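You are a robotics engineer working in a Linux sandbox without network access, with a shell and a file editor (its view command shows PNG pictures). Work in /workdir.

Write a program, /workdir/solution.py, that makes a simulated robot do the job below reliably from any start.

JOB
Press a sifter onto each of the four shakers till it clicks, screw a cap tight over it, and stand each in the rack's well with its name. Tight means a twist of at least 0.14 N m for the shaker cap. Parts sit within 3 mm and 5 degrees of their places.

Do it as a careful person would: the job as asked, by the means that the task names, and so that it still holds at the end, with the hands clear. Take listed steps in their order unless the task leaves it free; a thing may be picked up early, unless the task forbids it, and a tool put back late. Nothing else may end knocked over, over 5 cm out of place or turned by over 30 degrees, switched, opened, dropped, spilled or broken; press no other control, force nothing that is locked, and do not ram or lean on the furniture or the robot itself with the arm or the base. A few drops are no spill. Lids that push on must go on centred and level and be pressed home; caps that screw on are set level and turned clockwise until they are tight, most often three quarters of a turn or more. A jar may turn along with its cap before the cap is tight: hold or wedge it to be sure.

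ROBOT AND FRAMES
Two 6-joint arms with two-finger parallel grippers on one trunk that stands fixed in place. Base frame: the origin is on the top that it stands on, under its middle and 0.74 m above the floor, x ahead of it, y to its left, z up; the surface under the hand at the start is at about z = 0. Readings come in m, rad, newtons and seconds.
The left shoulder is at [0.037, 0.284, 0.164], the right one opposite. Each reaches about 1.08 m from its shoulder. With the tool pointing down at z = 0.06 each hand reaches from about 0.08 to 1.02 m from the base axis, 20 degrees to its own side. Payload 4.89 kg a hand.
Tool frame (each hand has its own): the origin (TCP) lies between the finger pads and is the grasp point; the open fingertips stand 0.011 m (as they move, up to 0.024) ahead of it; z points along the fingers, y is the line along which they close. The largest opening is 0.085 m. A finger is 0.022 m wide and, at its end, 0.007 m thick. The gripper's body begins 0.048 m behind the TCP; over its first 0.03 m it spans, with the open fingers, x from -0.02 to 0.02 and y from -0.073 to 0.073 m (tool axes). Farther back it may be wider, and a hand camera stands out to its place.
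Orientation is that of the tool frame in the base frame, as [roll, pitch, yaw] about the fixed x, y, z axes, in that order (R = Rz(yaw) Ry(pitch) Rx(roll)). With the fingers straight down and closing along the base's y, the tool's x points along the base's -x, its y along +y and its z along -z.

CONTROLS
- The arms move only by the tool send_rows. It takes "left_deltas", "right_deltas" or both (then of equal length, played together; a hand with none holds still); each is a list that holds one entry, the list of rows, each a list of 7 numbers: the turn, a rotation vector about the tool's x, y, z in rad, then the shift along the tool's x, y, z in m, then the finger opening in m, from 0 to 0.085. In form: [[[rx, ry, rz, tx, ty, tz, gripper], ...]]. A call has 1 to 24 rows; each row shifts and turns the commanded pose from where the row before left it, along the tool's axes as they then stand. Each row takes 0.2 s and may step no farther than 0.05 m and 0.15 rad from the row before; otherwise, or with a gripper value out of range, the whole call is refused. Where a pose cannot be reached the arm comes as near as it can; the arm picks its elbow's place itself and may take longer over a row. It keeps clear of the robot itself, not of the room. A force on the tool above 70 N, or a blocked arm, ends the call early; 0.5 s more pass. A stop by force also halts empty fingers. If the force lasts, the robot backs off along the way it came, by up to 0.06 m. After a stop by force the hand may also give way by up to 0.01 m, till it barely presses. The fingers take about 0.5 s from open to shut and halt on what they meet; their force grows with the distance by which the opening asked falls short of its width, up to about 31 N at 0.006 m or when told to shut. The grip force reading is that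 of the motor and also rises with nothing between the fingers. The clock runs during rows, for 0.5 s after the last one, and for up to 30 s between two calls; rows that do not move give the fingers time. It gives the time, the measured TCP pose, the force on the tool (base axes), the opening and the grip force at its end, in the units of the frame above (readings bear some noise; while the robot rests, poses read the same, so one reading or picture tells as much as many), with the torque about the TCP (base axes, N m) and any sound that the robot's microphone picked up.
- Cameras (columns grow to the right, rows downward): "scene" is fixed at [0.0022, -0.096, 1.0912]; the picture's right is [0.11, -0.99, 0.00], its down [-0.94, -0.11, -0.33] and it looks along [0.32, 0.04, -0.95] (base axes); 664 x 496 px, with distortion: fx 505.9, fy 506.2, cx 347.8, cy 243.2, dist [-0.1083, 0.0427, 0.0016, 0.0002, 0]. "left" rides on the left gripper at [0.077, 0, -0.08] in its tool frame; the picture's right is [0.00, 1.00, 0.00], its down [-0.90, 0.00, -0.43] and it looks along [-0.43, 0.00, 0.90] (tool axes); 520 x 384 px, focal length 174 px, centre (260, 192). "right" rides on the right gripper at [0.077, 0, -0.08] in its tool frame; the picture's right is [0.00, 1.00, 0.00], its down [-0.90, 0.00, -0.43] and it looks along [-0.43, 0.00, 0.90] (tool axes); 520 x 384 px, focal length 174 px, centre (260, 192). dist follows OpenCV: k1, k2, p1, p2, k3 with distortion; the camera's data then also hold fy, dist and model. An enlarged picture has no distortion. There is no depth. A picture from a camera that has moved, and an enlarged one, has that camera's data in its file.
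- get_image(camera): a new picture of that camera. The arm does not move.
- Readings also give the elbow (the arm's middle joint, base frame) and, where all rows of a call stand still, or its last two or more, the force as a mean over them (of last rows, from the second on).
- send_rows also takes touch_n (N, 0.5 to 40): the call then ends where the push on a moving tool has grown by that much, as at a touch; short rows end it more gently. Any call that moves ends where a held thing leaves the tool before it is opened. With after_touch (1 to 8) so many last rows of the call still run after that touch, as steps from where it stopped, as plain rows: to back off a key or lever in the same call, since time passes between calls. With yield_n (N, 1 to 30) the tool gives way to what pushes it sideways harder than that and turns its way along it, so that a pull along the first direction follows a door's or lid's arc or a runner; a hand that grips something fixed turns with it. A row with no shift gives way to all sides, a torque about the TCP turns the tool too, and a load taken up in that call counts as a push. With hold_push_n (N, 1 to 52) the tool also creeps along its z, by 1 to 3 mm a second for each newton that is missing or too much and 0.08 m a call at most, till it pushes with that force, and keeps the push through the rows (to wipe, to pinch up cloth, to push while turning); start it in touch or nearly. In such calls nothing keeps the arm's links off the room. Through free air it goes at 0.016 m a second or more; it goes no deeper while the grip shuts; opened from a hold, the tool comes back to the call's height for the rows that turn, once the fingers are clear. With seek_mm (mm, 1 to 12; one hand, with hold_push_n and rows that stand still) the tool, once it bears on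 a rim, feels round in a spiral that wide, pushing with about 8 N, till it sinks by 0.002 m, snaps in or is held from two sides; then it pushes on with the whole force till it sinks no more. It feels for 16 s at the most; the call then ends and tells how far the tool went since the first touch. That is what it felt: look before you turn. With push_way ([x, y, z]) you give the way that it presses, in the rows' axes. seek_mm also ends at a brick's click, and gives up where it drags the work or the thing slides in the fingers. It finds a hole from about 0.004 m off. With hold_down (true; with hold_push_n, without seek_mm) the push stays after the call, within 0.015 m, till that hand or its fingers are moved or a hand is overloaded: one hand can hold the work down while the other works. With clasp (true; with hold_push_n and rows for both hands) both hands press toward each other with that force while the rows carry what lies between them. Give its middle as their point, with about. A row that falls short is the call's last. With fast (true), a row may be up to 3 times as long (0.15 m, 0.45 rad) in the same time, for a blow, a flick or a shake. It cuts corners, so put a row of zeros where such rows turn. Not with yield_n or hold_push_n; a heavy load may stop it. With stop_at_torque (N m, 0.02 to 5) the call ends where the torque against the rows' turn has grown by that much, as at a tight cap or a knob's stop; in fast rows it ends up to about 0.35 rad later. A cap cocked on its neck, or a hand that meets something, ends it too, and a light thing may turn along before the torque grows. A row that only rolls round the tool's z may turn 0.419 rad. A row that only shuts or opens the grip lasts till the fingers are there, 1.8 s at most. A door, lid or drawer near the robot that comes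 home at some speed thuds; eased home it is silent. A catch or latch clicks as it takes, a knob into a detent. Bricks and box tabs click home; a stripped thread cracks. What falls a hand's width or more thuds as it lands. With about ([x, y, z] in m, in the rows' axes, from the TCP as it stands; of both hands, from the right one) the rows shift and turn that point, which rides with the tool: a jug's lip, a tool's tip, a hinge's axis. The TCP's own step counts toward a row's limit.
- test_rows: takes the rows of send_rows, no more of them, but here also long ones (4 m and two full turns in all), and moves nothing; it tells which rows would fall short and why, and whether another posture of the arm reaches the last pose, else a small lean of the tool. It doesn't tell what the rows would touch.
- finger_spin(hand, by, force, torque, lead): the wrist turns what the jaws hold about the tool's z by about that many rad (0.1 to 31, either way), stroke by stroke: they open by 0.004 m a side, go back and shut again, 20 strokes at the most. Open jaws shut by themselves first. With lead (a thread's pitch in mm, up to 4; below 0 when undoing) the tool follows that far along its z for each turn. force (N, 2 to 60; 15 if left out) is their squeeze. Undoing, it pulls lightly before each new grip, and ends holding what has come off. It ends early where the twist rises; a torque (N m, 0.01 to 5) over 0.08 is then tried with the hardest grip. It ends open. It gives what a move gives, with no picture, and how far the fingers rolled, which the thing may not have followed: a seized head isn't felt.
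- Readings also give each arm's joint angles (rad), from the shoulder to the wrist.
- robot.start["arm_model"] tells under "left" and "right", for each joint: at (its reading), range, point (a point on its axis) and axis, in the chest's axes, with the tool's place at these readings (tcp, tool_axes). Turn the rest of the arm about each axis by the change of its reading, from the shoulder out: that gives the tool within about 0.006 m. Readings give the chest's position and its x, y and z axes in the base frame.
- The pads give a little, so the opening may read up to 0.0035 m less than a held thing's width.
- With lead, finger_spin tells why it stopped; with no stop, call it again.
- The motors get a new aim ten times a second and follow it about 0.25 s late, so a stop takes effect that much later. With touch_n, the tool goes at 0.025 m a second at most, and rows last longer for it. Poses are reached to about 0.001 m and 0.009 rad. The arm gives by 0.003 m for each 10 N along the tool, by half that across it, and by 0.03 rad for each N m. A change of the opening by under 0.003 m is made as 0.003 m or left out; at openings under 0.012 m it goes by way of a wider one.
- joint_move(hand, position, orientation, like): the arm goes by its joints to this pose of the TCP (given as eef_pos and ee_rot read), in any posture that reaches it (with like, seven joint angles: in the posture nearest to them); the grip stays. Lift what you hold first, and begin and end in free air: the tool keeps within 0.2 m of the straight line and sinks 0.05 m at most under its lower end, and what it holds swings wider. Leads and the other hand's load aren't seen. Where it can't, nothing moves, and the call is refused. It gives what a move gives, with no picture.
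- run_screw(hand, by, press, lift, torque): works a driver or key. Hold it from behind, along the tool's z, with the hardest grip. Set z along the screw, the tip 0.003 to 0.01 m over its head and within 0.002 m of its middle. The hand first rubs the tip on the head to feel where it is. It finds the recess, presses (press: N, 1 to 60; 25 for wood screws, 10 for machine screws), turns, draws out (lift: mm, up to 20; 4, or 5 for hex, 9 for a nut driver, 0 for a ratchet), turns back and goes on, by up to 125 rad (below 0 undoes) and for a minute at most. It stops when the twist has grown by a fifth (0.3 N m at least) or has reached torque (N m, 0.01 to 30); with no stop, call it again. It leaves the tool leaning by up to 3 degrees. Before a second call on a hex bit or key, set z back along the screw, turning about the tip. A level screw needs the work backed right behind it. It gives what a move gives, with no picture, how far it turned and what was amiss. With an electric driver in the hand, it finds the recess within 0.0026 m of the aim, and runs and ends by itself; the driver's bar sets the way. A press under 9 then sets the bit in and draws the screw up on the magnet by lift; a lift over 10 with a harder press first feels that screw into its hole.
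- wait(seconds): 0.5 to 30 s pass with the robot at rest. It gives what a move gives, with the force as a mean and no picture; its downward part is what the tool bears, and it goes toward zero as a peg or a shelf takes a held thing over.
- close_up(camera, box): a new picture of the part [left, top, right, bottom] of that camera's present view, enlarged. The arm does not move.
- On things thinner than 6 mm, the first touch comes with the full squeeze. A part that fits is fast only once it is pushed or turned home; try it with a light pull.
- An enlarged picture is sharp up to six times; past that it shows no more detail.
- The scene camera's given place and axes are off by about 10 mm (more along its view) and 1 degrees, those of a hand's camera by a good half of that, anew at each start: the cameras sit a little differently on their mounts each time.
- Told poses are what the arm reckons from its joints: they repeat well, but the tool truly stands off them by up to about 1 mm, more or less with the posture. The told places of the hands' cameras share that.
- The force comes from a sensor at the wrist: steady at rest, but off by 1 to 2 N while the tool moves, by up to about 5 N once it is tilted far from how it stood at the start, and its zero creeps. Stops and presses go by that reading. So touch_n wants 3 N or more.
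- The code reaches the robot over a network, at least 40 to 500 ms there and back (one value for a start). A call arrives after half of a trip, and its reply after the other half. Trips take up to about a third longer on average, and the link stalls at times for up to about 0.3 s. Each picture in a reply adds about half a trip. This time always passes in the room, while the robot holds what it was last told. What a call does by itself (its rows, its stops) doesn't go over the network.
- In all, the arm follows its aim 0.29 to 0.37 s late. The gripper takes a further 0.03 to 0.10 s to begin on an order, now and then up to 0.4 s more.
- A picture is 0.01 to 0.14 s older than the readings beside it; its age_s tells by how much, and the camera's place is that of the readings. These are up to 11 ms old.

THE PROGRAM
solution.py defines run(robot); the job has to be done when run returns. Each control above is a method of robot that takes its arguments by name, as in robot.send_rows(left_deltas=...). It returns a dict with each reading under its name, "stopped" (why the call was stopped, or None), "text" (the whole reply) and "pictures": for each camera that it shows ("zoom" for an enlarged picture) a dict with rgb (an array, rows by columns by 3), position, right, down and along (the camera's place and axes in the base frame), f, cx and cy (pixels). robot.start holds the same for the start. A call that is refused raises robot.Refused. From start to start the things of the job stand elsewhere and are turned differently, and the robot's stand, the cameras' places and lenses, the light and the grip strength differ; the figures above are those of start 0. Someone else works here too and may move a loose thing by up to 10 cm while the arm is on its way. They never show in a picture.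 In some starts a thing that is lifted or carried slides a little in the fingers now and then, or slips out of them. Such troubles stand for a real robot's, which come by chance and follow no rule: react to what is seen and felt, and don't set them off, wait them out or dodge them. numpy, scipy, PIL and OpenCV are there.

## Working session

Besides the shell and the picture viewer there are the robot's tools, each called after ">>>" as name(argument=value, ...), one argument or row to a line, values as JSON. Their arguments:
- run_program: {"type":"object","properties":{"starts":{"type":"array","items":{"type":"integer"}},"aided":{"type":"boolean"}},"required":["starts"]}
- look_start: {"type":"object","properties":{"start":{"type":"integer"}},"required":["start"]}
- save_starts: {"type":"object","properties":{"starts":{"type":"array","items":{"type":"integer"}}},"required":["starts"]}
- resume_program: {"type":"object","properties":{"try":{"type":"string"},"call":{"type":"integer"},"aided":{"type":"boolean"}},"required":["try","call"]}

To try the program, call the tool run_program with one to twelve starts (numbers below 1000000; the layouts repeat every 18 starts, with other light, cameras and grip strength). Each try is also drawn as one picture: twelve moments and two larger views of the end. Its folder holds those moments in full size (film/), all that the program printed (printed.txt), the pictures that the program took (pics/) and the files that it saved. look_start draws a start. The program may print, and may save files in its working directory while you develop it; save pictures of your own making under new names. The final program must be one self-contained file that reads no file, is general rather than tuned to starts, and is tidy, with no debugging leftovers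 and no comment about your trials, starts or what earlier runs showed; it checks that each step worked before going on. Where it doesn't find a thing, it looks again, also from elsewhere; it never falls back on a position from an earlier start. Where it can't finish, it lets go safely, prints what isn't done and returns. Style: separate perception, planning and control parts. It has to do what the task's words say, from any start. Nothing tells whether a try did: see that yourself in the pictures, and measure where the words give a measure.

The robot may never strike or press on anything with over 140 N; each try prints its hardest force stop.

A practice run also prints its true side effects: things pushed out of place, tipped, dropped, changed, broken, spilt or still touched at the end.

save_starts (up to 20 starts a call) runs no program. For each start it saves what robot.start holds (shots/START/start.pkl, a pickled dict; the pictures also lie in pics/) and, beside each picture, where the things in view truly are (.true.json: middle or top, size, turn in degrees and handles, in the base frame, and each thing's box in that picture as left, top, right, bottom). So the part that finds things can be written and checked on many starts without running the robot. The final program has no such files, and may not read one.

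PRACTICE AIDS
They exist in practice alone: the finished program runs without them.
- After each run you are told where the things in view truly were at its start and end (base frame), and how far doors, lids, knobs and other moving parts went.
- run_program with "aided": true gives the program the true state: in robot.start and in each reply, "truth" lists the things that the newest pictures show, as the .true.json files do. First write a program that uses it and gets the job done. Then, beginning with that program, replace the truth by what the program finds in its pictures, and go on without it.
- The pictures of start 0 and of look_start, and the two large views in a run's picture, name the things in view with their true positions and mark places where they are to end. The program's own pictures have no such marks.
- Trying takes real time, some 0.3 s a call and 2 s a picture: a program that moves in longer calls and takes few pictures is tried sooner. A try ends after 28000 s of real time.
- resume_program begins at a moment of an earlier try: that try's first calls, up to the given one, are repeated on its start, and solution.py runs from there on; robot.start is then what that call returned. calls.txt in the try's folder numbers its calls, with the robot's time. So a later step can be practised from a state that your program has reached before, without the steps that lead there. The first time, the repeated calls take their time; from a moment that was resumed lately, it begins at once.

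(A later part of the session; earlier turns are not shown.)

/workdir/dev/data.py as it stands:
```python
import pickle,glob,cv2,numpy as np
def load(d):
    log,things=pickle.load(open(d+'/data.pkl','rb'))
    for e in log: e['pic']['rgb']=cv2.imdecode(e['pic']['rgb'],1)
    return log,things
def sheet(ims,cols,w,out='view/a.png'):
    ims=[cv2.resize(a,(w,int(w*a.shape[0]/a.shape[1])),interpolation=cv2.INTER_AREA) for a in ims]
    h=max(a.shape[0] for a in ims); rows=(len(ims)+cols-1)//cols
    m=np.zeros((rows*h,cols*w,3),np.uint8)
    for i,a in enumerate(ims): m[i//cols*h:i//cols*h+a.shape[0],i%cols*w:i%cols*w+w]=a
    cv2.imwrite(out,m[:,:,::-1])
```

```bash
cd /workdir; cat > dev/v1.py <<'E'
import sys; sys.path.insert(0,'dev')
from data import *
log,things=load(sys.argv[1])
for t in things: print(t)
print(log[0]['pic'].keys(), {k:v for k,v in log[1]['pic'].items() if k!='rgb'}, log[1]['pic']['rgb'].shape)
sheet([e['pic']['rgb'] for e in log if e['tag'][0]=='survey'],4,480)
E
python3 dev/v1.py runs/011_start21
```

```text
{'name': 'shaker rack', 'centre': [0.35, 0.04, 0.014], 'size': [0.264, 0.092, 0.028], 'yaw': -90.0, 'tilt': 0, 'foot_top_z': [0.0, 0.028]}
{'name': 'salt shaker', 'centre': [0.468, -0.314, 0.05], 'size': [0.044, 0.044, 0.08], 'yaw': 46.0, 'tilt': 0, 'foot_top_z': [0.01, 0.09]}
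{'name': 'pepper shaker', 'centre': [0.427, 0.324, 0.05], 'size': [0.044, 0.044, 0.08], 'yaw': 101.0, 'tilt': 0, 'foot_top_z': [0.01, 0.09]}
{'name': 'garlic shaker', 'centre': [0.28, -0.427, 0.05], 'size': [0.044, 0.044, 0.08], 'yaw': -64.0, 'tilt': 0, 'foot_top_z': [0.01, 0.09]}
{'name': 'cayenne shaker', 'centre': [0.181, 0.249, 0.04], 'size': [0.044, 0.044, 0.08], 'yaw': 173.0, 'tilt': 0, 'foot_top_z': [0.0, 0.08]}
{'name': 'sifter', 'centre': [0.233, 0.001, 0.005], 'size': [0.038, 0.038, 0.01], 'yaw': 18.0, 'tilt': 0, 'foot_top_z': [0.0, 0.01]}
{'name': 'shaker cap', 'centre': [0.379, -0.179, 0.022], 'size': [0.045, 0.045, 0.023], 'yaw': -118.0, 'tilt': 0, 'foot_top_z': [0.01, 0.033]}
{'name': 'sifter', 'centre': [0.462, 0.105, 0.005], 'size': [0.038, 0.038, 0.01], 'yaw': -89.0, 'tilt': 0, 'foot_top_z': [0.0, 0.01]}
{'name': 'shaker cap', 'centre': [0.506, 0.415, 0.022], 'size': [0.045, 0.045, 0.023], 'yaw': -41.0, 'tilt': 0, 'foot_top_z': [0.01, 0.033]}
{'name': 'sifter', 'centre': [0.447, -0.074, 0.005], 'size': [0.038, 0.038, 0.01], 'yaw': -108.0, 'tilt': 0, 'foot_top_z': [0.0, 0.01]}
{'name': 'shaker cap', 'centre': [0.247, -0.286, 0.022], 'size': [0.045, 0.045, 0.023], 'yaw': 56.0, 'tilt': 0, 'foot_top_z': [0.01, 0.033]}
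{'name': 'sifter', 'centre': [0.256, 0.49, 0.015], 'size': [0.038, 0.038, 0.01], 'yaw': -174.0, 'tilt': 0, 'foot_top_z': [0.01, 0.02]}
{'name': 'shaker cap', 'centre': [0.313, 0.515, 0.017], 'size': [0.045, 0.045, 0.023], 'yaw': 82.0, 'tilt': 16, 'foot_top_z': [-0.001, 0.036]}
{'name': 'green board', 'centre': [0.348, 0.353, 0.005], 'size': [0.25, 0.3, 0.01], 'yaw': -109.0, 'tilt': 0, 'foot_top_z': [0.0, 0.01]}
{'name': 'green board', 'centre': [0.369, -0.278, 0.005], 'size': [0.25, 0.3, 0.01], 'yaw': -70.0, 'tilt': 0, 'foot_top_z': [0.0, 0.01]}
{'name': 'leaflet', 'centre': [0.607, 0.071, 0.133], 'size': [0.42, 0.193, 0.265], 'yaw': -87.0, 'tilt': 0, 'foot_top_z': [0.0, 0.265]}
dict_keys(['position', 'right', 'down', 'along', 'f', 'cx', 'cy', 'age_s', 'rgb']) {'position': array([0.3722, 0.3797, 0.4306]), 'right': array([1.1e-03, 1.0e+00, 2.0e-04]), 'down': array([ 0.9021, -0.0011,  0.4315]), 'along': array([ 4.316e-01, -3.000e-04, -9.021e-01]), 'f': 311.5, 'cx': 466.2, 'cy': 308.6, 'age_s': 0.021} (384, 520, 3)
```

View /workdir/view/a.png

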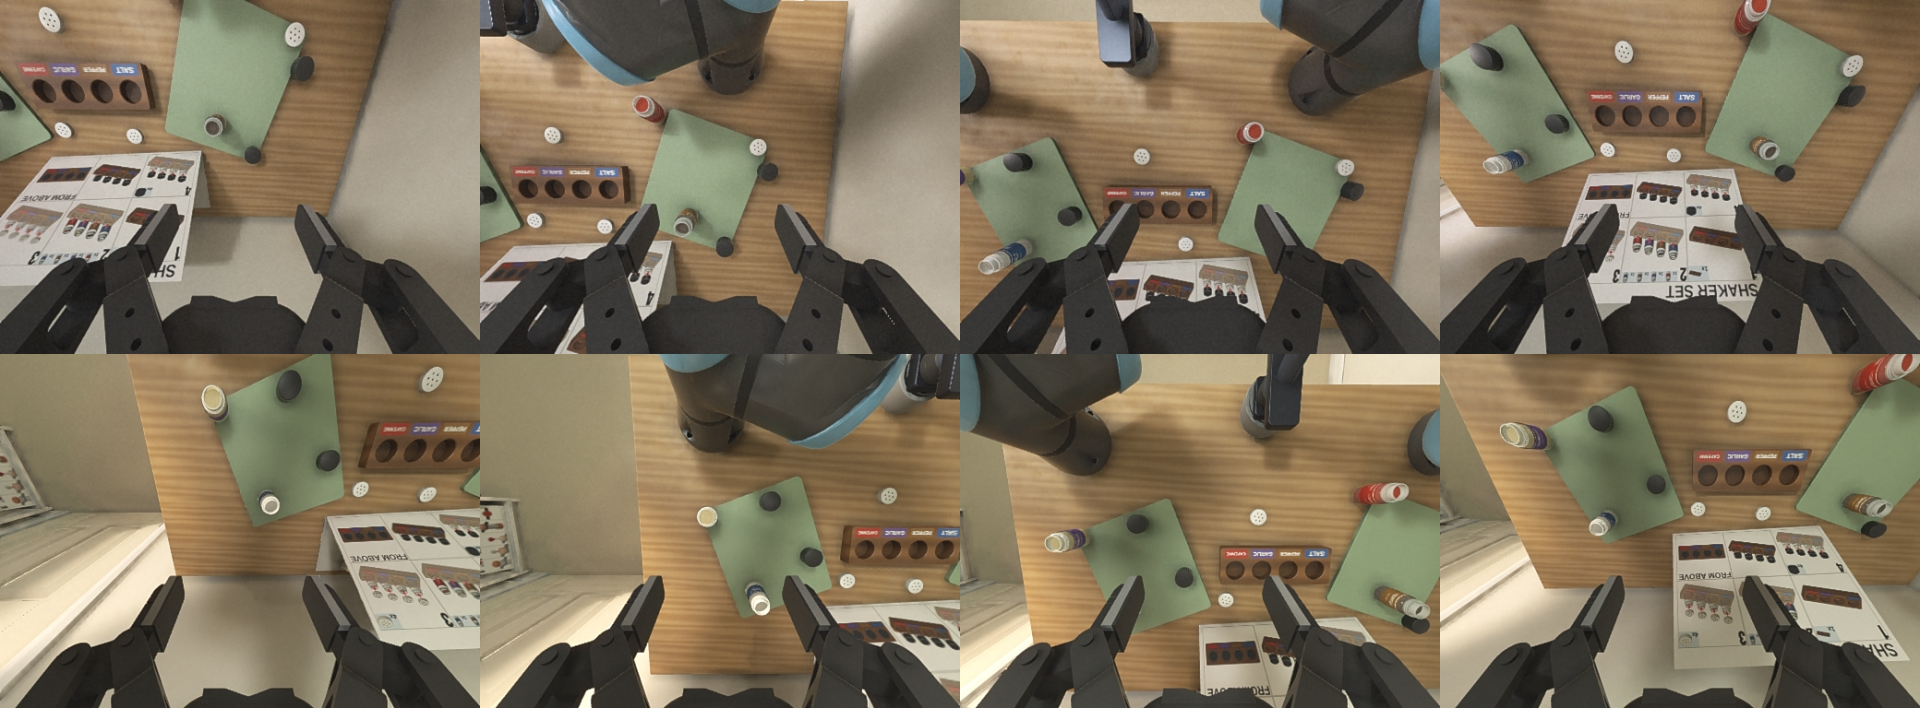

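>>> run_program(
  starts=[26,29,30,31,32,33,34,35],
  aided=true,
)

```text
start 26: the program ran to its end; ended at 103 s after 97 calls; force stops 0; side effects: none; picture: runs/012_start26/film.png
truly, at the start (base frame, m): shaker rack middle [0.374, 0.048, 0.014], turned -84.0 degrees; salt shaker middle [0.398, -0.313, 0.05], turned -15.0 degrees; pepper shaker middle [0.434, 0.331, 0.05], turned 16.0 degrees; cayenne shaker middle [0.182, 0.258, 0.05], turned 77.0 degrees; sifter middle [0.269, -0.416, 0.015], turned 20.0 degrees; shaker cap middle [0.379, -0.208, 0.022], turned 4.0 degrees; sifter middle [0.225, 0.099, 0.005], turned 66.0 degrees; shaker cap middle [0.22, 0.473, 0.022], turned -19.0 degrees; sifter middle [0.333, -0.396, 0.015], turned -158.0 degrees; shaker cap middle [0.262, 0.004, 0.012], turned 19.0 degrees; sifter middle [0.51, 0.423, 0.012], turned -157.0 degrees; shaker cap middle [0.385, 0.461, 0.022], turned -46.0 degrees; leaflet middle [0.614, 0.022, 0.133], turned -89.0 degrees; green board middle [0.339, -0.27, 0.005], turned -75.0 degrees; green board middle [0.342, 0.358, 0.005], turned -98.0 degrees
truly, at the end (base frame, m): shaker rack middle [0.374, 0.048, 0.014], turned -84.0 degrees; salt shaker middle [0.398, -0.313, 0.05], turned -15.0 degrees; pepper shaker middle [0.434, 0.331, 0.05], turned 16.0 degrees; garlic shaker middle [0.163, -0.19, 0.05], turned -150.0 degrees; cayenne shaker middle [0.182, 0.258, 0.05], turned 77.0 degrees; sifter middle [0.269, -0.416, 0.015], turned 20.0 degrees; shaker cap middle [0.379, -0.208, 0.022], turned 4.0 degrees; sifter middle [0.225, 0.099, 0.005], turned 66.0 degrees; shaker cap middle [0.22, 0.473, 0.022], turned -19.0 degrees; sifter middle [0.333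, -0.396, 0.015], turned -158.0 degrees; shaker cap middle [0.262, 0.004, 0.012], turned 19.0 degrees; sifter middle [0.51, 0.423, 0.012], turned -157.0 degrees; shaker cap middle [0.385, 0.461, 0.022], turned -46.0 degrees; green board middle [0.342, 0.358, 0.005], turned -98.0 degrees; green board middle [0.339, -0.27, 0.005], turned -75.0 degrees
16 things

start 29: the program ran to its end; ended at 106 s after 96 calls; force stops 0; side effects: none; picture: runs/012_start29/film.png
truly, at the start (base frame, m): shaker rack middle [0.35, 0.04, 0.014], turned -90.0 degrees; salt shaker middle [0.474, -0.29, 0.05], turned 161.0 degrees; pepper shaker middle [0.426, 0.254, 0.05], turned 23.0 degrees; garlic shaker middle [0.37, -0.158, 0.05], turned -121.0 degrees; cayenne shaker middle [0.227, 0.264, 0.05], turned -6.0 degrees; sifter middle [0.165, -0.064, 0.005], turned 22.0 degrees; shaker cap middle [0.289, -0.421, 0.022], turned -147.0 degrees; sifter middle [0.519, 0.404, 0.013], turned -173.0 degrees; shaker cap middle [0.263, 0.001, 0.012], turned -75.0 degrees; sifter middle [0.258, -0.222, 0.015], turned -42.0 degrees; shaker cap middle [0.467, 0.09, 0.012], turned 178.0 degrees; sifter middle [0.155, 0.321, 0.005], turned 177.0 degrees; shaker cap middle [0.259, 0.457, 0.022], turned -130.0 degrees; leaflet middle [0.605, 0.04, 0.133], turned -90.0 degrees; green board middle [0.347, 0.341, 0.005], turned -101.0 degrees; green board middle [0.327, -0.281, 0.005], turned -72.0 degrees
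truly, at the end (base frame, m): shaker rack middle [0.35, 0.04, 0.014], turned -90.0 degrees; salt shaker middle [0.474, -0.29, 0.05], turned 161.0 degrees; pepper shaker middle [0.426, 0.254, 0.05], turned 23.0 degrees; garlic shaker middle [0.37, -0.158, 0.05], turned -121.0 degrees; cayenne shaker middle [0.227, 0.264, 0.05], turned -6.0 degrees; sifter middle [0.165, -0.064, 0.005], turned 22.0 degrees; shaker cap middle [0.289, -0.421, 0.022], turned -147.0 degrees; sifter middle [0.519, 0.404, 0.013], turned -173.0 degrees; shaker cap middle [0.263, 0.001, 0.012], turned -75.0 degrees; sifter middle [0.258, -0.222, 0.015], turned -42.0 degrees; shaker cap middle [0.467, 0.09, 0.012], turned 178.0 degrees; sifter middle [0.155, 0.321, 0.005], turned 177.0 degrees; shaker cap middle [0.259, 0.457, 0.022], turned -130.0 degrees; green board middle [0.347, 0.341, 0.005], turned -101.0 degrees; green board middle [0.327, -0.281, 0.005], turned -72.0 degrees
16 things

start 30: the program ran to its end; ended at 119 s after 96 calls; force stops 0; side effects: none; picture: runs/012_start30/film.png
truly, at the start (base frame, m): shaker rack middle [0.345, -0.011, 0.014], turned -89.0 degrees; salt shaker middle [0.385, -0.486, 0.04], turned -87.0 degrees; pepper shaker middle [0.243, 0.089, 0.04], turned -83.0 degrees; garlic shaker middle [0.474, -0.246, 0.05], turned 19.0 degrees; cayenne shaker middle [0.482, 0.383, 0.05], turned 48.0 degrees; sifter middle [0.279, -0.486, 0.012], turned 79.0 degrees; shaker cap middle [0.552, -0.357, 0.022], turned -135.0 degrees; sifter middle [0.3, 0.199, 0.015], turned 14.0 degrees; shaker cap middle [0.264, 0.382, 0.022], turned 77.0 degrees; sifter middle [0.187, -0.088, 0.005], turned 11.0 degrees; shaker cap middle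 [0.236, -0.258, 0.022], turned -12.0 degrees; sifter middle [0.147, 0.102, 0.005], turned -171.0 degrees; shaker cap middle [0.549, 0.246, 0.012], turned -75.0 degrees; leaflet middle [0.62, -0.012, 0.133], turned -90.0 degrees; green board middle [0.372, 0.293, 0.005], turned -103.0 degrees; green board middle [0.384, -0.328, 0.005], turned -70.0 degrees
truly, at the end (base frame, m): shaker rack middle [0.345, -0.011, 0.014], turned -89.0 degrees; salt shaker middle [0.385, -0.486, 0.04], turned -87.0 degrees; pepper shaker middle [0.243, 0.089, 0.04], turned -83.0 degrees; garlic shaker middle [0.474, -0.246, 0.05], turned 19.0 degrees; cayenne shaker middle [0.482, 0.383, 0.05], turned 48.0 degrees; sifter middle [0.279, -0.486, 0.012], turned 79.0 degrees; shaker cap middle [0.552, -0.357, 0.022], turned -135.0 degrees; sifter middle [0.3, 0.199, 0.015], turned 14.0 degrees; shaker cap middle [0.264, 0.382, 0.022], turned 77.0 degrees; sifter middle [0.187, -0.088, 0.005], turned 11.0 degrees; shaker cap middle [0.236, -0.258, 0.022], turned -12.0 degrees; sifter middle [0.147, 0.102, 0.005], turned -171.0 degrees; shaker cap middle [0.549, 0.246, 0.012], turned -75.0 degrees; green board middle [0.384, -0.328, 0.005], turned -70.0 degrees; green board middle [0.372, 0.293, 0.005], turned -103.0 degrees
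16 things

start 31: the program ran to its end; ended at 136 s after 97 calls; force stops 0; side effects: none; picture: runs/012_start31/film.png
truly, at the start (base frame, m): shaker rack middle [0.259, 0.074, 0.014], turned -79.0 degrees; salt shaker middle [0.238, -0.427, 0.022], turned 177.0 degrees; pepper shaker middle [0.389, 0.164, 0.04], turned 153.0 degrees; garlic shaker middle [0.271, -0.148, 0.05], turned 15.0 degrees; cayenne shaker middle [0.502, 0.422, 0.04], turned 140.0 degrees; sifter middle [0.006, 0.108, 0.005], turned -177.0 degrees; shaker cap middle [0.374, -0.195, 0.022], turned 166.0 degrees; sifter middle [0.074, 0.296, 0.005], turned 166.0 degrees; shaker cap middle [0.403, 0.302, 0.022], turned -159.0 degrees; sifter middle [0.366, -0.333, 0.015], turned -58.0 degrees; shaker cap middle [0.403, 0.032, 0.012], turned -37.0 degrees; shaker cap middle [0.218, 0.378, 0.022], turned -16.0 degrees; leaflet middle [0.564, 0.118, 0.133], turned -92.0 degrees; green board middle [0.292, -0.245, 0.005], turned -94.0 degrees
truly, at the end (base frame, m): shaker rack middle [0.259, 0.074, 0.014], turned -79.0 degrees; salt shaker middle [0.238, -0.427, 0.022], turned 177.0 degrees; pepper shaker middle [0.389, 0.164, 0.04], turned 153.0 degrees; garlic shaker middle [0.271, -0.148, 0.05], turned 15.0 degrees; cayenne shaker middle [0.502, 0.422, 0.04], turned 140.0 degrees; sifter middle [0.006, 0.108, 0.005], turned -177.0 degrees; shaker cap middle [0.374, -0.195, 0.022], turned 166.0 degrees; shaker cap middle [0.403, 0.302, 0.022], turned -159.0 degrees; sifter middle [0.366, -0.333, 0.015], turned -58.0 degrees; shaker cap middle [0.403, 0.032, 0.012], turned -37.0 degrees; sifter middle [0.235, 0.564, 0.012], turned -177.0 degrees; shaker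 cap middle [0.218, 0.378, 0.022], turned -16.0 degrees; green board middle [0.32, 0.414, 0.005], turned -99.0 degrees; leaflet middle [0.564, 0.118, 0.133], turned -92.0 degrees; green board middle [0.292, -0.245, 0.005], turned -94.0 degrees
16 things

start 32: the program ran to its end; ended at 129 s after 96 calls; force stops 0; side effects: none; picture: runs/012_start32/film.png
truly, at the start (base frame, m): shaker rack middle [0.327, 0.024, 0.014], turned -87.0 degrees; salt shaker middle [0.526, -0.356, 0.05], turned -32.0 degrees; pepper shaker middle [0.47, 0.56, 0.022], turned 3.0 degrees; garlic shaker middle [0.369, -0.47, 0.022], turned 8.0 degrees; cayenne shaker middle [0.202, 0.32, 0.05], turned -6.0 degrees; sifter middle [0.446, -0.152, 0.015], turned 154.0 degrees; shaker cap middle [0.185, -0.199, 0.018], turned 46.0 degrees; shaker cap middle [0.252, 0.399, 0.022], turned -47.0 degrees; sifter middle [0.145, 0.171, 0.005], turned 76.0 degrees; shaker cap middle [0.206, -0.356, 0.017], turned 38.0 degrees; sifter middle [0.276, 0.206, 0.005], turned 18.0 degrees; shaker cap middle [0.284, 0.525, 0.012], turned -94.0 degrees; leaflet middle [0.615, 0.042, 0.133], turned -91.0 degrees; green board middle [0.34, 0.373, 0.005], turned -91.0 degrees; green board middle [0.364, -0.28, 0.005], turned -82.0 degrees
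truly, at the end (base frame, m): shaker rack middle [0.327, 0.024, 0.014], turned -87.0 degrees; salt shaker middle [0.526, -0.356, 0.05], turned -32.0 degrees; pepper shaker middle [0.47, 0.56, 0.022], turned 3.0 degrees; garlic shaker middle [0.369, -0.47, 0.022], turned 8.0 degrees; cayenne shaker middle [0.231, 0.285, 0.032], turned -15.0 degrees; sifter middle [0.446, -0.152, 0.015], turned 154.0 degrees; shaker cap middle [0.185, -0.199, 0.018], turned 46.0 degrees; sifter middle [0.177, 0.487, 0.011], turned 137.0 degrees; shaker cap middle [0.258, 0.412, 0.022], turned -44.0 degrees; sifter middle [0.145, 0.171, 0.005], turned 76.0 degrees; shaker cap middle [0.206, -0.356, 0.017], turned 38.0 degrees; sifter middle [0.276, 0.206, 0.005], turned 18.0 degrees; shaker cap middle [0.284, 0.525, 0.012], turned -94.0 degrees; green board middle [0.34, 0.373, 0.005], turned -91.0 degrees; green board middle [0.364, -0.28, 0.005], turned -82.0 degrees
20 things

start 33: the program ran to its end; ended at 116 s after 96 calls; force stops 0; side effects: none; picture: runs/012_start33/film.png
truly, at the start (base frame, m): shaker rack middle [0.337, 0.046, 0.014], turned -93.0 degrees; salt shaker middle [0.198, -0.344, 0.05], turned 134.0 degrees; pepper shaker middle [0.445, 0.1, 0.04], turned 165.0 degrees; garlic shaker middle [0.278, -0.311, 0.05], turned 110.0 degrees; cayenne shaker middle [0.326, 0.524, 0.05], turned -76.0 degrees; sifter middle [0.136, -0.049, 0.005], turned 45.0 degrees; shaker cap middle [0.32, -0.164, 0.022], turned -20.0 degrees; sifter middle [0.429, 0.494, 0.013], turned -83.0 degrees; shaker cap middle [0.233, 0.332, 0.022], turned 105.0 degrees; sifter middle [0.451, -0.115, 0.015], turned -170.0 degrees; shaker cap middle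 [0.477, -0.308, 0.022], turned 15.0 degrees; sifter middle [0.431, 0.254, 0.015], turned 55.0 degrees; shaker cap middle [0.359, 0.434, 0.022], turned -5.0 degrees; leaflet middle [0.617, 0.036, 0.133], turned -90.0 degrees; green board middle [0.337, -0.245, 0.005], turned -84.0 degrees; green board middle [0.367, 0.378, 0.005], turned -112.0 degrees
truly, at the end (base frame, m): shaker rack middle [0.337, 0.046, 0.014], turned -93.0 degrees; salt shaker middle [0.198, -0.344, 0.05], turned 134.0 degrees; pepper shaker middle [0.445, 0.1, 0.04], turned 165.0 degrees; garlic shaker middle [0.278, -0.311, 0.05], turned 110.0 degrees; cayenne shaker middle [0.326, 0.524, 0.05], turned -76.0 degrees; sifter middle [0.136, -0.049, 0.005], turned 45.0 degrees; shaker cap middle [0.32, -0.164, 0.022], turned -20.0 degrees; sifter middle [0.429, 0.494, 0.013], turned -83.0 degrees; shaker cap middle [0.233, 0.332, 0.022], turned 105.0 degrees; sifter middle [0.451, -0.115, 0.015], turned -170.0 degrees; shaker cap middle [0.477, -0.308, 0.022], turned 15.0 degrees; sifter middle [0.431, 0.254, 0.015], turned 55.0 degrees; shaker cap middle [0.359, 0.434, 0.022], turned -5.0 degrees; green board middle [0.367, 0.378, 0.005], turned -112.0 degrees; green board middle [0.337, -0.245, 0.005], turned -84.0 degrees
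16 things

start 34: the program ran to its end; ended at 99 s after 96 calls; force stops 0; side effects: none; picture: runs/012_start34/film.png
truly, at the start (base frame, m): shaker rack middle [0.341, -0.109, 0.014], turned -93.0 degrees; salt shaker middle [0.464, -0.508, 0.05], turned 131.0 degrees; pepper shaker middle [0.43, 0.118, 0.05], turned 55.0 degrees; garlic shaker middle [0.278, -0.515, 0.05], turned -33.0 degrees; cayenne shaker middle [0.296, 0.146, 0.05], turned -104.0 degrees; sifter middle [0.456, -0.374, 0.015], turned 119.0 degrees; shaker cap middle [0.374, -0.569, 0.02], turned 66.0 degrees; sifter middle [0.151, 0.268, 0.005], turned -178.0 degrees; shaker cap middle [0.46, -0.028, 0.012], turned -57.0 degrees; sifter middle [0.442, -0.21, 0.005], turned 21.0 degrees; shaker cap middle [0.266, -0.584, 0.022], turned -92.0 degrees; sifter middle [0.401, 0.378, 0.005], turned 95.0 degrees; leaflet middle [0.607, -0.089, 0.133], turned -89.0 degrees; green board middle [0.337, -0.442, 0.005], turned -67.0 degrees; green board middle [0.358, 0.216, 0.005], turned -101.0 degrees
truly, at the end (base frame, m): shaker rack middle [0.341, -0.109, 0.014], turned -93.0 degrees; salt shaker middle [0.464, -0.508, 0.05], turned 131.0 degrees; pepper shaker middle [0.43, 0.118, 0.05], turned 55.0 degrees; garlic shaker middle [0.278, -0.515, 0.05], turned -33.0 degrees; cayenne shaker middle [0.296, 0.146, 0.05], turned -104.0 degrees; sifter middle [0.456, -0.374, 0.015], turned 119.0 degrees; shaker cap middle [0.374, -0.569, 0.02], turned 66.0 degrees; sifter middle [0.151, 0.268, 0.005], turned -178.0 degrees; shaker cap middle [0.46, -0.028, 0.012], turned -57.0 degrees; sifter middle [0.442, -0.21, 0.005], turned 21.0 degrees; shaker cap middle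 [0.266, -0.584, 0.022], turned -92.0 degrees; sifter middle [0.401, 0.378, 0.005], turned 95.0 degrees; shaker cap middle [0.206, -0.06, 0.012], turned -146.0 degrees; green board middle [0.337, -0.442, 0.005], turned -67.0 degrees; green board middle [0.358, 0.216, 0.005], turned -101.0 degrees; leaflet middle [0.607, -0.089, 0.133], turned -89.0 degrees
16 things

start 35: the program ran to its end; ended at 112 s after 98 calls; force stops 0; side effects: none; picture: runs/012_start35/film.png
truly, at the start (base frame, m): shaker rack middle [0.356, -0.091, 0.014], turned -90.0 degrees; salt shaker middle [0.441, -0.328, 0.05], turned 99.0 degrees; pepper shaker middle [0.46, 0.316, 0.05], turned 128.0 degrees; garlic shaker middle [0.181, -0.264, 0.04], turned -27.0 degrees; cayenne shaker middle [0.288, 0.204, 0.05], turned -177.0 degrees; sifter middle [0.532, -0.434, 0.012], turned 82.0 degrees; shaker cap middle [0.458, -0.447, 0.022], turned 66.0 degrees; sifter middle [0.13, 0.305, 0.005], turned 42.0 degrees; shaker cap middle [0.252, -0.026, 0.012], turned -23.0 degrees; sifter middle [0.448, -0.244, 0.013], turned -19.0 degrees; shaker cap middle [0.219, -0.106, 0.012], turned -26.0 degrees; leaflet middle [0.609, -0.035, 0.133], turned -90.0 degrees; green board middle [0.361, -0.4, 0.005], turned -76.0 degrees; green board middle [0.329, 0.266, 0.005], turned -114.0 degrees
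truly, at the end (base frame, m): shaker rack middle [0.356, -0.091, 0.014], turned -90.0 degrees; salt shaker middle [0.441, -0.328, 0.05], turned 99.0 degrees; pepper shaker middle [0.46, 0.316, 0.05], turned 128.0 degrees; garlic shaker middle [0.181, -0.264, 0.04], turned -27.0 degrees; cayenne shaker middle [0.288, 0.204, 0.05], turned -177.0 degrees; sifter middle [0.532, -0.434, 0.012], turned 82.0 degrees; shaker cap middle [0.458, -0.447, 0.022], turned 66.0 degrees; shaker cap middle [0.252, -0.026, 0.012], turned -23.0 degrees; sifter middle [0.448, -0.244, 0.013], turned -19.0 degrees; shaker cap middle [0.219, -0.106, 0.012], turned -26.0 degrees; sifter middle [0.261, 0.438, 0.013], turned 96.0 degrees; shaker cap middle [0.281, 0.363, 0.022], turned 33.0 degrees; green board middle [0.361, -0.4, 0.005], turned -76.0 degrees; green board middle [0.329, 0.266, 0.005], turned -114.0 degrees
16 things
```

View /workdir/runs/012_start32/film.png

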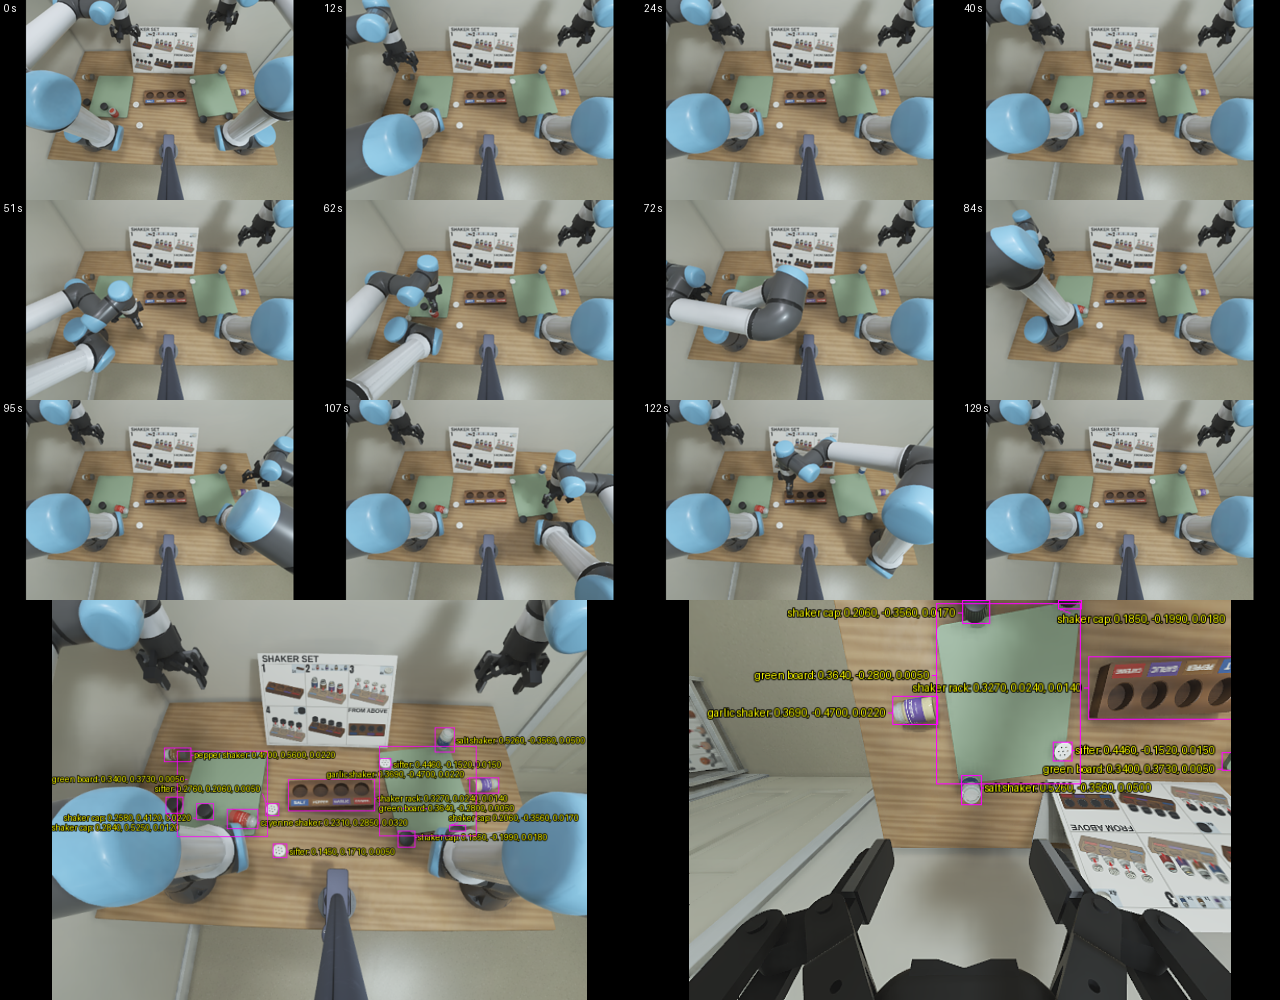

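```bash
cd /workdir; cat > dev/v2.py <<'E'
import sys; sys.path.insert(0,'dev')
from data import *
log,things=load(sys.argv[1])
for t in things:
    if 'cay' in t['name'] or 'cap' in t['name']: print(t['name'],t['centre'],t['tilt'])
for i,e in enumerate(log):
    if e['tag'][0]!='tile': print(i,e['side'],e['tag'],e['pose'][:3,3].round(3),e['joints'][e['side']].round(2))
E
python3 dev/v2.py runs/012_start32; head -12 runs/012_start32/calls.txt | cut -c1-200
```

```text
cayenne shaker [0.202, 0.32, 0.05] 0
shaker cap [0.185, -0.199, 0.018] 17
shaker cap [0.252, 0.399, 0.022] 0
shaker cap [0.206, -0.356, 0.017] 16
shaker cap [0.284, 0.525, 0.012] 0
cayenne shaker [0.242, 0.371, 0.05] 0
shaker cap [0.258, 0.412, 0.022] 0
cayenne shaker [0.23, 0.336, 0.052] 5
cayenne shaker [0.231, 0.285, 0.032] 90
0 left ('survey', 0) [0.451 0.38  0.35 ] [-0.25 -0.29  1.81  1.52  1.57 -0.25]
3 left ('survey', 1) [0.32 0.4  0.3 ] [-0.36 -0.45  1.99  1.26  1.67 -0.34]
6 left ('survey', 2) [0.268 0.141 0.301] [ 0.44 -0.27  1.88  1.33  1.44  0.42]
9 left ('survey', 3) [0.4  0.12 0.35] [ 0.42 -0.14  1.69  1.55  1.57  0.43]
12 right ('survey', 0) [ 0.45 -0.38  0.35] [-0.25 -0.3   1.81  1.52  1.57 -0.25]
15 right ('survey', 1) [ 0.32 -0.4   0.3 ] [-0.35 -0.45  1.99  1.26  1.68 -0.34]
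18 right ('survey', 2) [ 0.27 -0.14  0.3 ] [ 0.44 -0.27  1.88  1.33  1.45  0.42]
21 right ('survey', 3) [ 0.4  -0.12  0.35] [ 0.42 -0.14  1.69  1.55  1.56  0.42]
24 left ('part', 'shaker rack', (0.327, 0.024, 0.014)) [ 0.366 -0.044  0.145] [ 0.74  0.23  1.85  2.08  1.57 -0.3 ]
25 left ('part', 'shaker rack', (0.327, 0.024, 0.014)) [0.327 0.024 0.144] [ 0.69  0.05  2.06  2.12  1.57 -0.35]
26 left ('part', 'sifter', (0.145, 0.171, 0.005)) [0.184 0.104 0.135] [ 0.79 -0.31  2.39  2.08  1.57 -0.26]
27 left ('part', 'sifter', (0.145, 0.171, 0.005)) [0.145 0.17  0.135] [ 0.71 -0.6   2.53  1.93  1.57 -0.34]
28 left ('part', 'sifter', (0.276, 0.206, 0.005)) [0.315 0.141 0.135] [ 0.47 -0.19  2.31  2.11  1.57 -0.58]
29 left ('part', 'sifter', (0.276, 0.206, 0.005)) [0.275 0.205 0.135] [ 0.33 -0.44  2.46  2.03  1.57 -0.72]
30 left ('part', 'cayenne shaker', (0.202, 0.32, 0.05)) [0.24  0.253 0.16 ] [ 0.17 -0.71  2.5   1.79  1.57 -0.88]
31 left ('part', 'cayenne shaker', (0.202, 0.32, 0.05)) [0.212 0.302 0.157] [ 0.22 -0.64  2.46  1.61  1.79 -0.8 ]
32 left ('part', 'shaker cap', (0.252, 0.399, 0.022)) [0.319 0.36  0.152] [-0.3  -0.61  2.49  1.87  1.57 -0.82]
33 left ('part', 'shaker cap', (0.252, 0.399, 0.022)) [0.291 0.399 0.146] [-0.39 -0.47  2.4   1.66  1.68 -0.9 ]
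34 left ('part', 'sifter', (0.177, 0.487, 0.011)) [0.215 0.555 0.18 ] [-1.42 -0.91  2.48  1.57  1.57 -0.38]
35 left ('part', 'sifter', (0.177, 0.487, 0.011)) [0.21  0.506 0.136] [-1.1  -0.69  2.52  1.57  1.74 -0.55]
36 left ('part', 'shaker cap', (0.284, 0.525, 0.012)) [0.351 0.563 0.142] [-0.88 -0.37  2.41  2.04  1.57 -0.36]
37 left ('part', 'shaker cap', (0.284, 0.525, 0.012)) [0.284 0.525 0.141] [-1.02 -0.69  2.54  1.86  1.57 -0.5 ]
38 left ('part', 'pepper shaker', (0.47, 0.56, 0.022)) [0.537 0.522 0.152] [-0.49  0.07  2.02  2.09  1.57 -1.01]
39 left ('part', 'pepper shaker', (0.47, 0.56, 0.022)) [0.489 0.527 0.146] [-0.39  0.03  2.09  2.09  1.87 -0.9 ]
40 right ('part', 'garlic shaker', (0.369, -0.47, 0.022)) [ 0.445 -0.47   0.152] [-0.48 -0.18  2.25  2.06  1.57 -0.48]
41 right ('part', 'garlic shaker', (0.369, -0.47, 0.022)) [ 0.369 -0.469  0.152] [-0.6  -0.43  2.41  1.98  1.57 -0.61]
42 right ('part', 'salt shaker', (0.526, -0.356, 0.05)) [ 0.593 -0.318  0.159] [-0.06  0.18  1.86  2.05  1.57 -0.58]
43 right ('part', 'salt shaker', (0.526, -0.356, 0.05)) [ 0.526 -0.357  0.16 ] [-0.15  0.01  2.05  2.07  1.57 -0.68]
44 right ('part', 'shaker cap', (0.206, -0.356, 0.017)) [ 0.273 -0.317  0.147] [-0.15 -0.74  2.54  1.8   1.57 -0.67]
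45 right ('part', 'shaker cap', (0.206, -0.356, 0.017)) [ 0.24  -0.337  0.142] [-0.07 -0.59  2.47  1.62  1.73 -0.57]
46 right ('part', 'shaker cap', (0.185, -0.199, 0.018)) [ 0.224 -0.132  0.147] [ 0.65 -0.35  2.38  2.02  1.58 -0.4 ]
47 right ('part', 'shaker cap', (0.185, -0.199, 0.018)) [ 0.184 -0.199  0.148] [ 0.49 -0.66  2.52  1.85  1.56 -0.56]
48 right ('part', 'sifter', (0.446, -0.152, 0.015)) [ 0.486 -0.087  0.145] [ 0.41  0.2   1.89  2.09  1.57 -0.63]
49 right ('part', 'sifter', (0.446, -0.152, 0.015)) [ 0.445 -0.152  0.144] [ 0.32  0.03  2.08  2.12  1.57 -0.73]
50 right ('part', 'shaker rack', (0.327, 0.024, 0.014)) [0.327 0.101 0.144] [ 0.87  0.3   1.76  2.06  1.57 -0.7 ]
51 right ('part', 'shaker rack', (0.327, 0.024, 0.014)) [0.327 0.023 0.144] [ 0.77  0.14  1.96  2.11  1.57 -0.8 ]
1 1.3 s send_rows
2 2.5 s send_rows
3 4.7 s send_rows
4 6.9 s send_rows
5 8.1 s send_rows
6 8.4 s get_image
7 8.9 s close_up
8 9.3 s close_up
9 11.4 s send_rows
10 11.8 s get_image
11 12.2 s close_up
12 12.7 s close_up
```

```bash
cd /workdir; cat > dev/v3.py <<'E'
import sys; sys.path.insert(0,'dev')
from data import *
log,things=load(sys.argv[1])
sheet([log[int(i)]['pic']['rgb'] for i in sys.argv[4:]],int(sys.argv[2]),int(sys.argv[3]))
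E
python3 dev/v3.py runs/012_start32 3 480 0 3 6 9 18 21; ls runs/012_start32 runs/012_start32/film; cat runs/012_start32/printed.txt
```

```text
runs/012_start32:
calls.txt
data.pkl
film
film.png
pics
printed.txt
solution.py

runs/012_start32/film:
00_0s.png
01_12s.png
02_24s.png
03_40s.png
04_51s.png
05_62s.png
06_72s.png
07_84s.png
08_95s.png
09_107s.png
10_122s.png
11_129s.png
20 things
```

View /workdir/view/a.png

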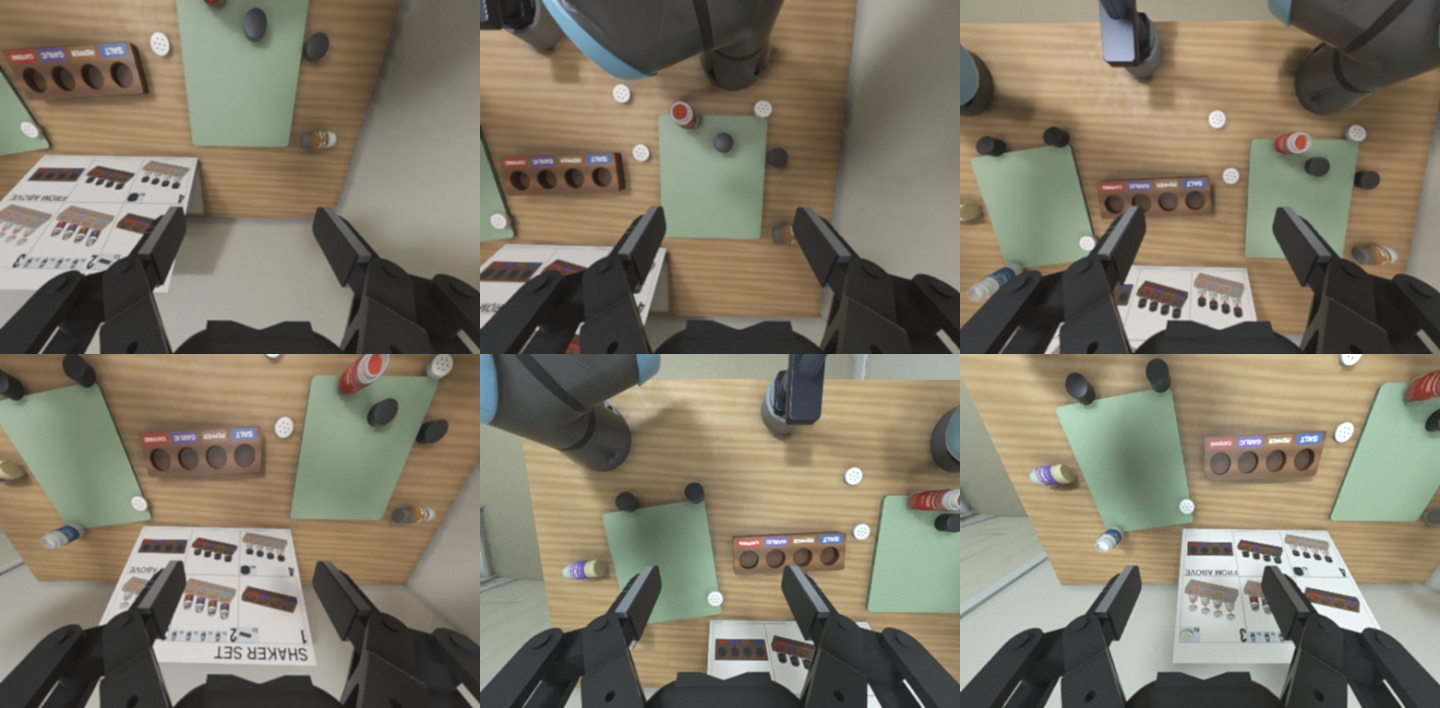

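```bash
cd /workdir; python3 - <<'E'
import cv2,numpy as np
fs=['03_40s','05_62s','06_72s','07_84s','08_95s']
ims=[cv2.imread(f'runs/012_start32/film/{f}.png') for f in fs]
print(ims[0].shape)
h,w=ims[0].shape[:2]
ims=[cv2.resize(a[int(h*.3):int(h*.85),0:int(w*.5)],None,fx=1.5,fy=1.5) for a in ims]+[np.zeros_like(cv2.resize(ims[0][int(h*.3):int(h*.85),0:int(w*.5)],None,fx=1.5,fy=1.5))]
cv2.imwrite('view/a.png',np.vstack([np.hstack(ims[:3]),np.hstack(ims[3:])]))
E
sed -n 40,72p runs/012_start32/calls.txt | tr '\n' ';'
```

```text
(400, 640, 3)
40 44.0 s close_up;41 46.1 s send_rows;42 46.5 s close_up;43 48.9 s send_rows;44 49.2 s close_up;45 51.3 s send_rows;46 51.6 s close_up;47 54.1 s send_rows;48 54.4 s close_up;49 56.5 s send_rows;50 56.8 s close_up;51 58.9 s send_rows;52 59.3 s close_up;53 61.7 s send_rows;54 62.0 s close_up;55 64.8 s send_rows;56 65.1 s close_up;57 67.3 s send_rows;58 67.6 s close_up;59 72.2 s send_rows;60 72.4 s close_up;61 75.0 s send_rows;62 75.3 s close_up;63 78.1 s send_rows;64 78.4 s close_up;65 80.8 s send_rows;66 81.0 s close_up;67 84.3 s send_rows;68 84.6 s close_up;69 86.9 s send_rows;70 87.2 s close_up;71 90.0 s send_rows;72 92.6 s send_rows;
```

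View /workdir/view/a.png

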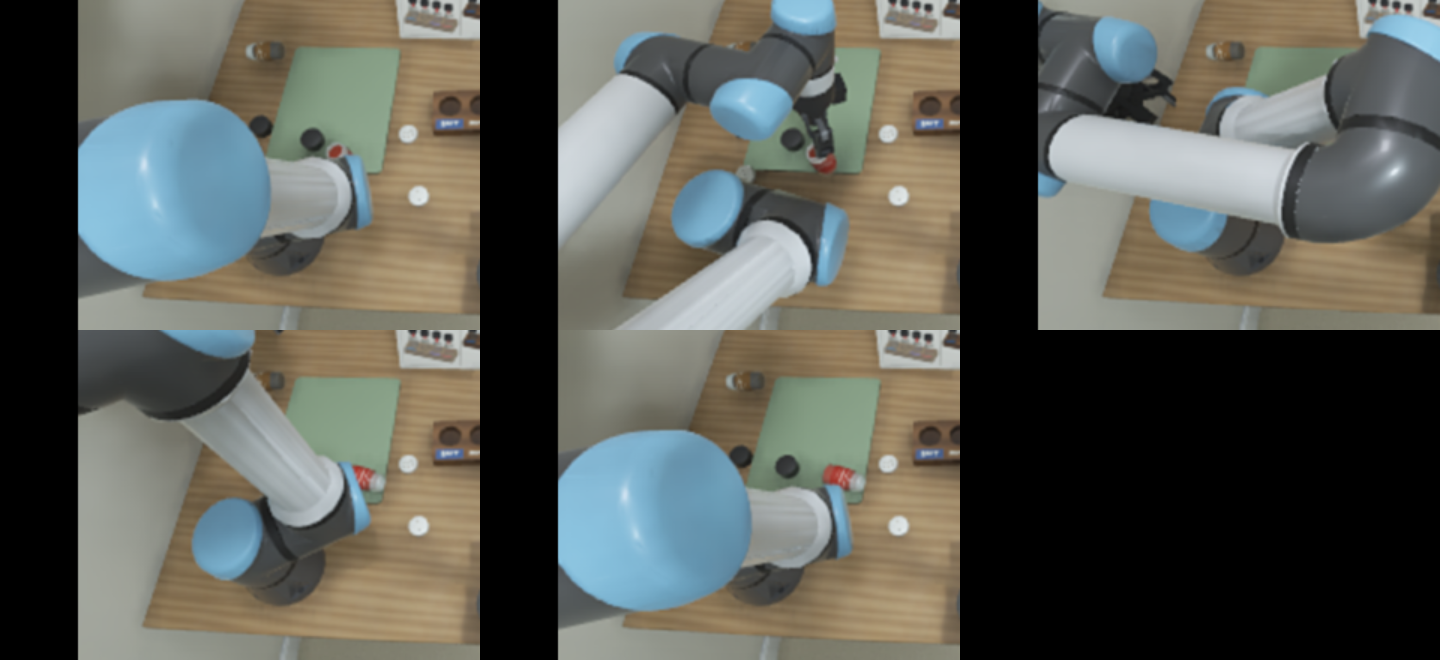

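```bash
cd /workdir; cat > dev/v4.py <<'E'
import sys,glob,math; sys.path.insert(0,'dev')
import pickle,numpy as np
for d in sorted(glob.glob('runs/01[0-2]_*')):
    log,things=pickle.load(open(d+'/data.pkl','rb'))
    for t in things:
        if not t['name'].endswith('shaker'): continue
        c=t['centre']
        for s,sg in(('left',1),('right',-1)):
            dx,dy=c[0]-0.06,-sg*(c[1]-sg*0.42)   # dy toward the centre
            r=math.hypot(dx,dy)
            if r<0.27:
                q=np.array([e['joints'][s] for e in log])
                hd=math.atan2(dy,dx)
                print(d[5:],t['name'],c,'tilt',t['tilt'],s,'r %.3f'%r,'q1 at which housing is over it %.2f'%(hd-math.pi/2),'q1 min %.2f'%q[:,0].min())
E
python3 dev/v4.py
```

```text
010_start1 salt shaker [0.195, -0.258, 0.05] tilt 0 right r 0.211 q1 at which housing is over it -0.69 q1 min -1.06
010_start1 pepper shaker [0.189, 0.33, 0.022] tilt 90 left r 0.157 q1 at which housing is over it -0.96 q1 min -0.72
010_start6 cayenne shaker [0.138, 0.286, 0.022] tilt 90 left r 0.155 q1 at which housing is over it -0.53 q1 min -0.96
011_start18 cayenne shaker [0.315, 0.48, 0.04] tilt 0 left r 0.262 q1 at which housing is over it -1.80 q1 min -0.84
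011_start20 salt shaker [0.19, -0.296, 0.05] tilt 0 right r 0.180 q1 at which housing is over it -0.81 q1 min -1.02
011_start20 salt shaker [0.227, -0.326, 0.05] tilt 0 right r 0.192 q1 at which housing is over it -1.06 q1 min -1.02
011_start20 salt shaker [0.225, -0.321, 0.05] tilt 0 right r 0.192 q1 at which housing is over it -1.03 q1 min -1.02
011_start21 garlic shaker [0.28, -0.427, 0.05] tilt 0 right r 0.220 q1 at which housing is over it -1.60 q1 min -0.49
011_start21 cayenne shaker [0.181, 0.249, 0.04] tilt 0 left r 0.209 q1 at which housing is over it -0.62 q1 min -0.89
011_start22 salt shaker [0.229, -0.386, 0.05] tilt 0 right r 0.172 q1 at which housing is over it -1.37 q1 min -0.43
011_start22 pepper shaker [0.223, 0.302, 0.05] tilt 0 left r 0.201 q1 at which housing is over it -0.94 q1 min -0.44
011_start23 salt shaker [0.148, -0.183, 0.022] tilt 90 right r 0.253 q1 at which housing is over it -0.36 q1 min -0.35
011_start23 pepper shaker [0.16, 0.611, 0.022] tilt 90 left r 0.216 q1 at which housing is over it -2.66 q1 min -1.76
011_start27 garlic shaker [0.203, -0.451, 0.04] tilt 0 right r 0.146 q1 at which housing is over it -1.78 q1 min -0.73
011_start28 pepper shaker [0.159, 0.488, 0.04] tilt 0 left r 0.120 q1 at which housing is over it -2.17 q1 min -1.54
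012_start26 cayenne shaker [0.182, 0.258, 0.05] tilt 0 left r 0.203 q1 at which housing is over it -0.65 q1 min -0.90
012_start26 garlic shaker [0.163, -0.19, 0.05] tilt 0 right r 0.252 q1 at which housing is over it -0.42 q1 min -0.47
012_start29 cayenne shaker [0.227, 0.264, 0.05] tilt 0 left r 0.229 q1 at which housing is over it -0.82 q1 min -0.76
012_start31 salt shaker [0.238, -0.427, 0.022] tilt 90 right r 0.178 q1 at which housing is over it -1.61 q1 min -0.76
012_start32 cayenne shaker [0.202, 0.32, 0.05] tilt 0 left r 0.174 q1 at which housing is over it -0.96 q1 min -1.42
012_start32 cayenne shaker [0.242, 0.371, 0.05] tilt 0 left r 0.188 q1 at which housing is over it -1.31 q1 min -1.42
012_start32 cayenne shaker [0.23, 0.336, 0.052] tilt 5 left r 0.190 q1 at which housing is over it -1.11 q1 min -1.42
012_start32 cayenne shaker [0.231, 0.285, 0.032] tilt 90 left r 0.218 q1 at which housing is over it -0.90 q1 min -1.42
012_start33 salt shaker [0.198, -0.344, 0.05] tilt 0 right r 0.158 q1 at which housing is over it -1.07 q1 min -0.36
012_start33 garlic shaker [0.278, -0.311, 0.05] tilt 0 right r 0.244 q1 at which housing is over it -1.11 q1 min -0.36
012_start34 garlic shaker [0.278, -0.515, 0.05] tilt 0 right r 0.238 q1 at which housing is over it -1.98 q1 min -1.20
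012_start35 garlic shaker [0.181, -0.264, 0.04] tilt 0 right r 0.197 q1 at which housing is over it -0.66 q1 min -0.41
```

```bash
cd /workdir
cat > dev/v5.py <<'E'
import sys,glob; sys.path.insert(0,'dev')
from data import *
pat,cols,w=sys.argv[1],int(sys.argv[2]),int(sys.argv[3])
ims=[]
for d in sys.argv[5:]:
    log,things=load(glob.glob('runs/01[0-2]_start'+d)[0])
    tl={tuple(t['centre']):t['tilt'] for t in things}
    es=[e for e in log if e['tag'][0]=='part' and e['tag'][1].endswith(pat)]
    for k,e in enumerate(es):
        t=tl[e['tag'][2]]
        if eval(sys.argv[4]): ims.append(e['pic']['rgb'])
print(len(ims)); sheet(ims,cols,w)
E
python3 dev/v5.py shaker 4 480 't>45' 1 6 23 31 32
```

```text
20
```

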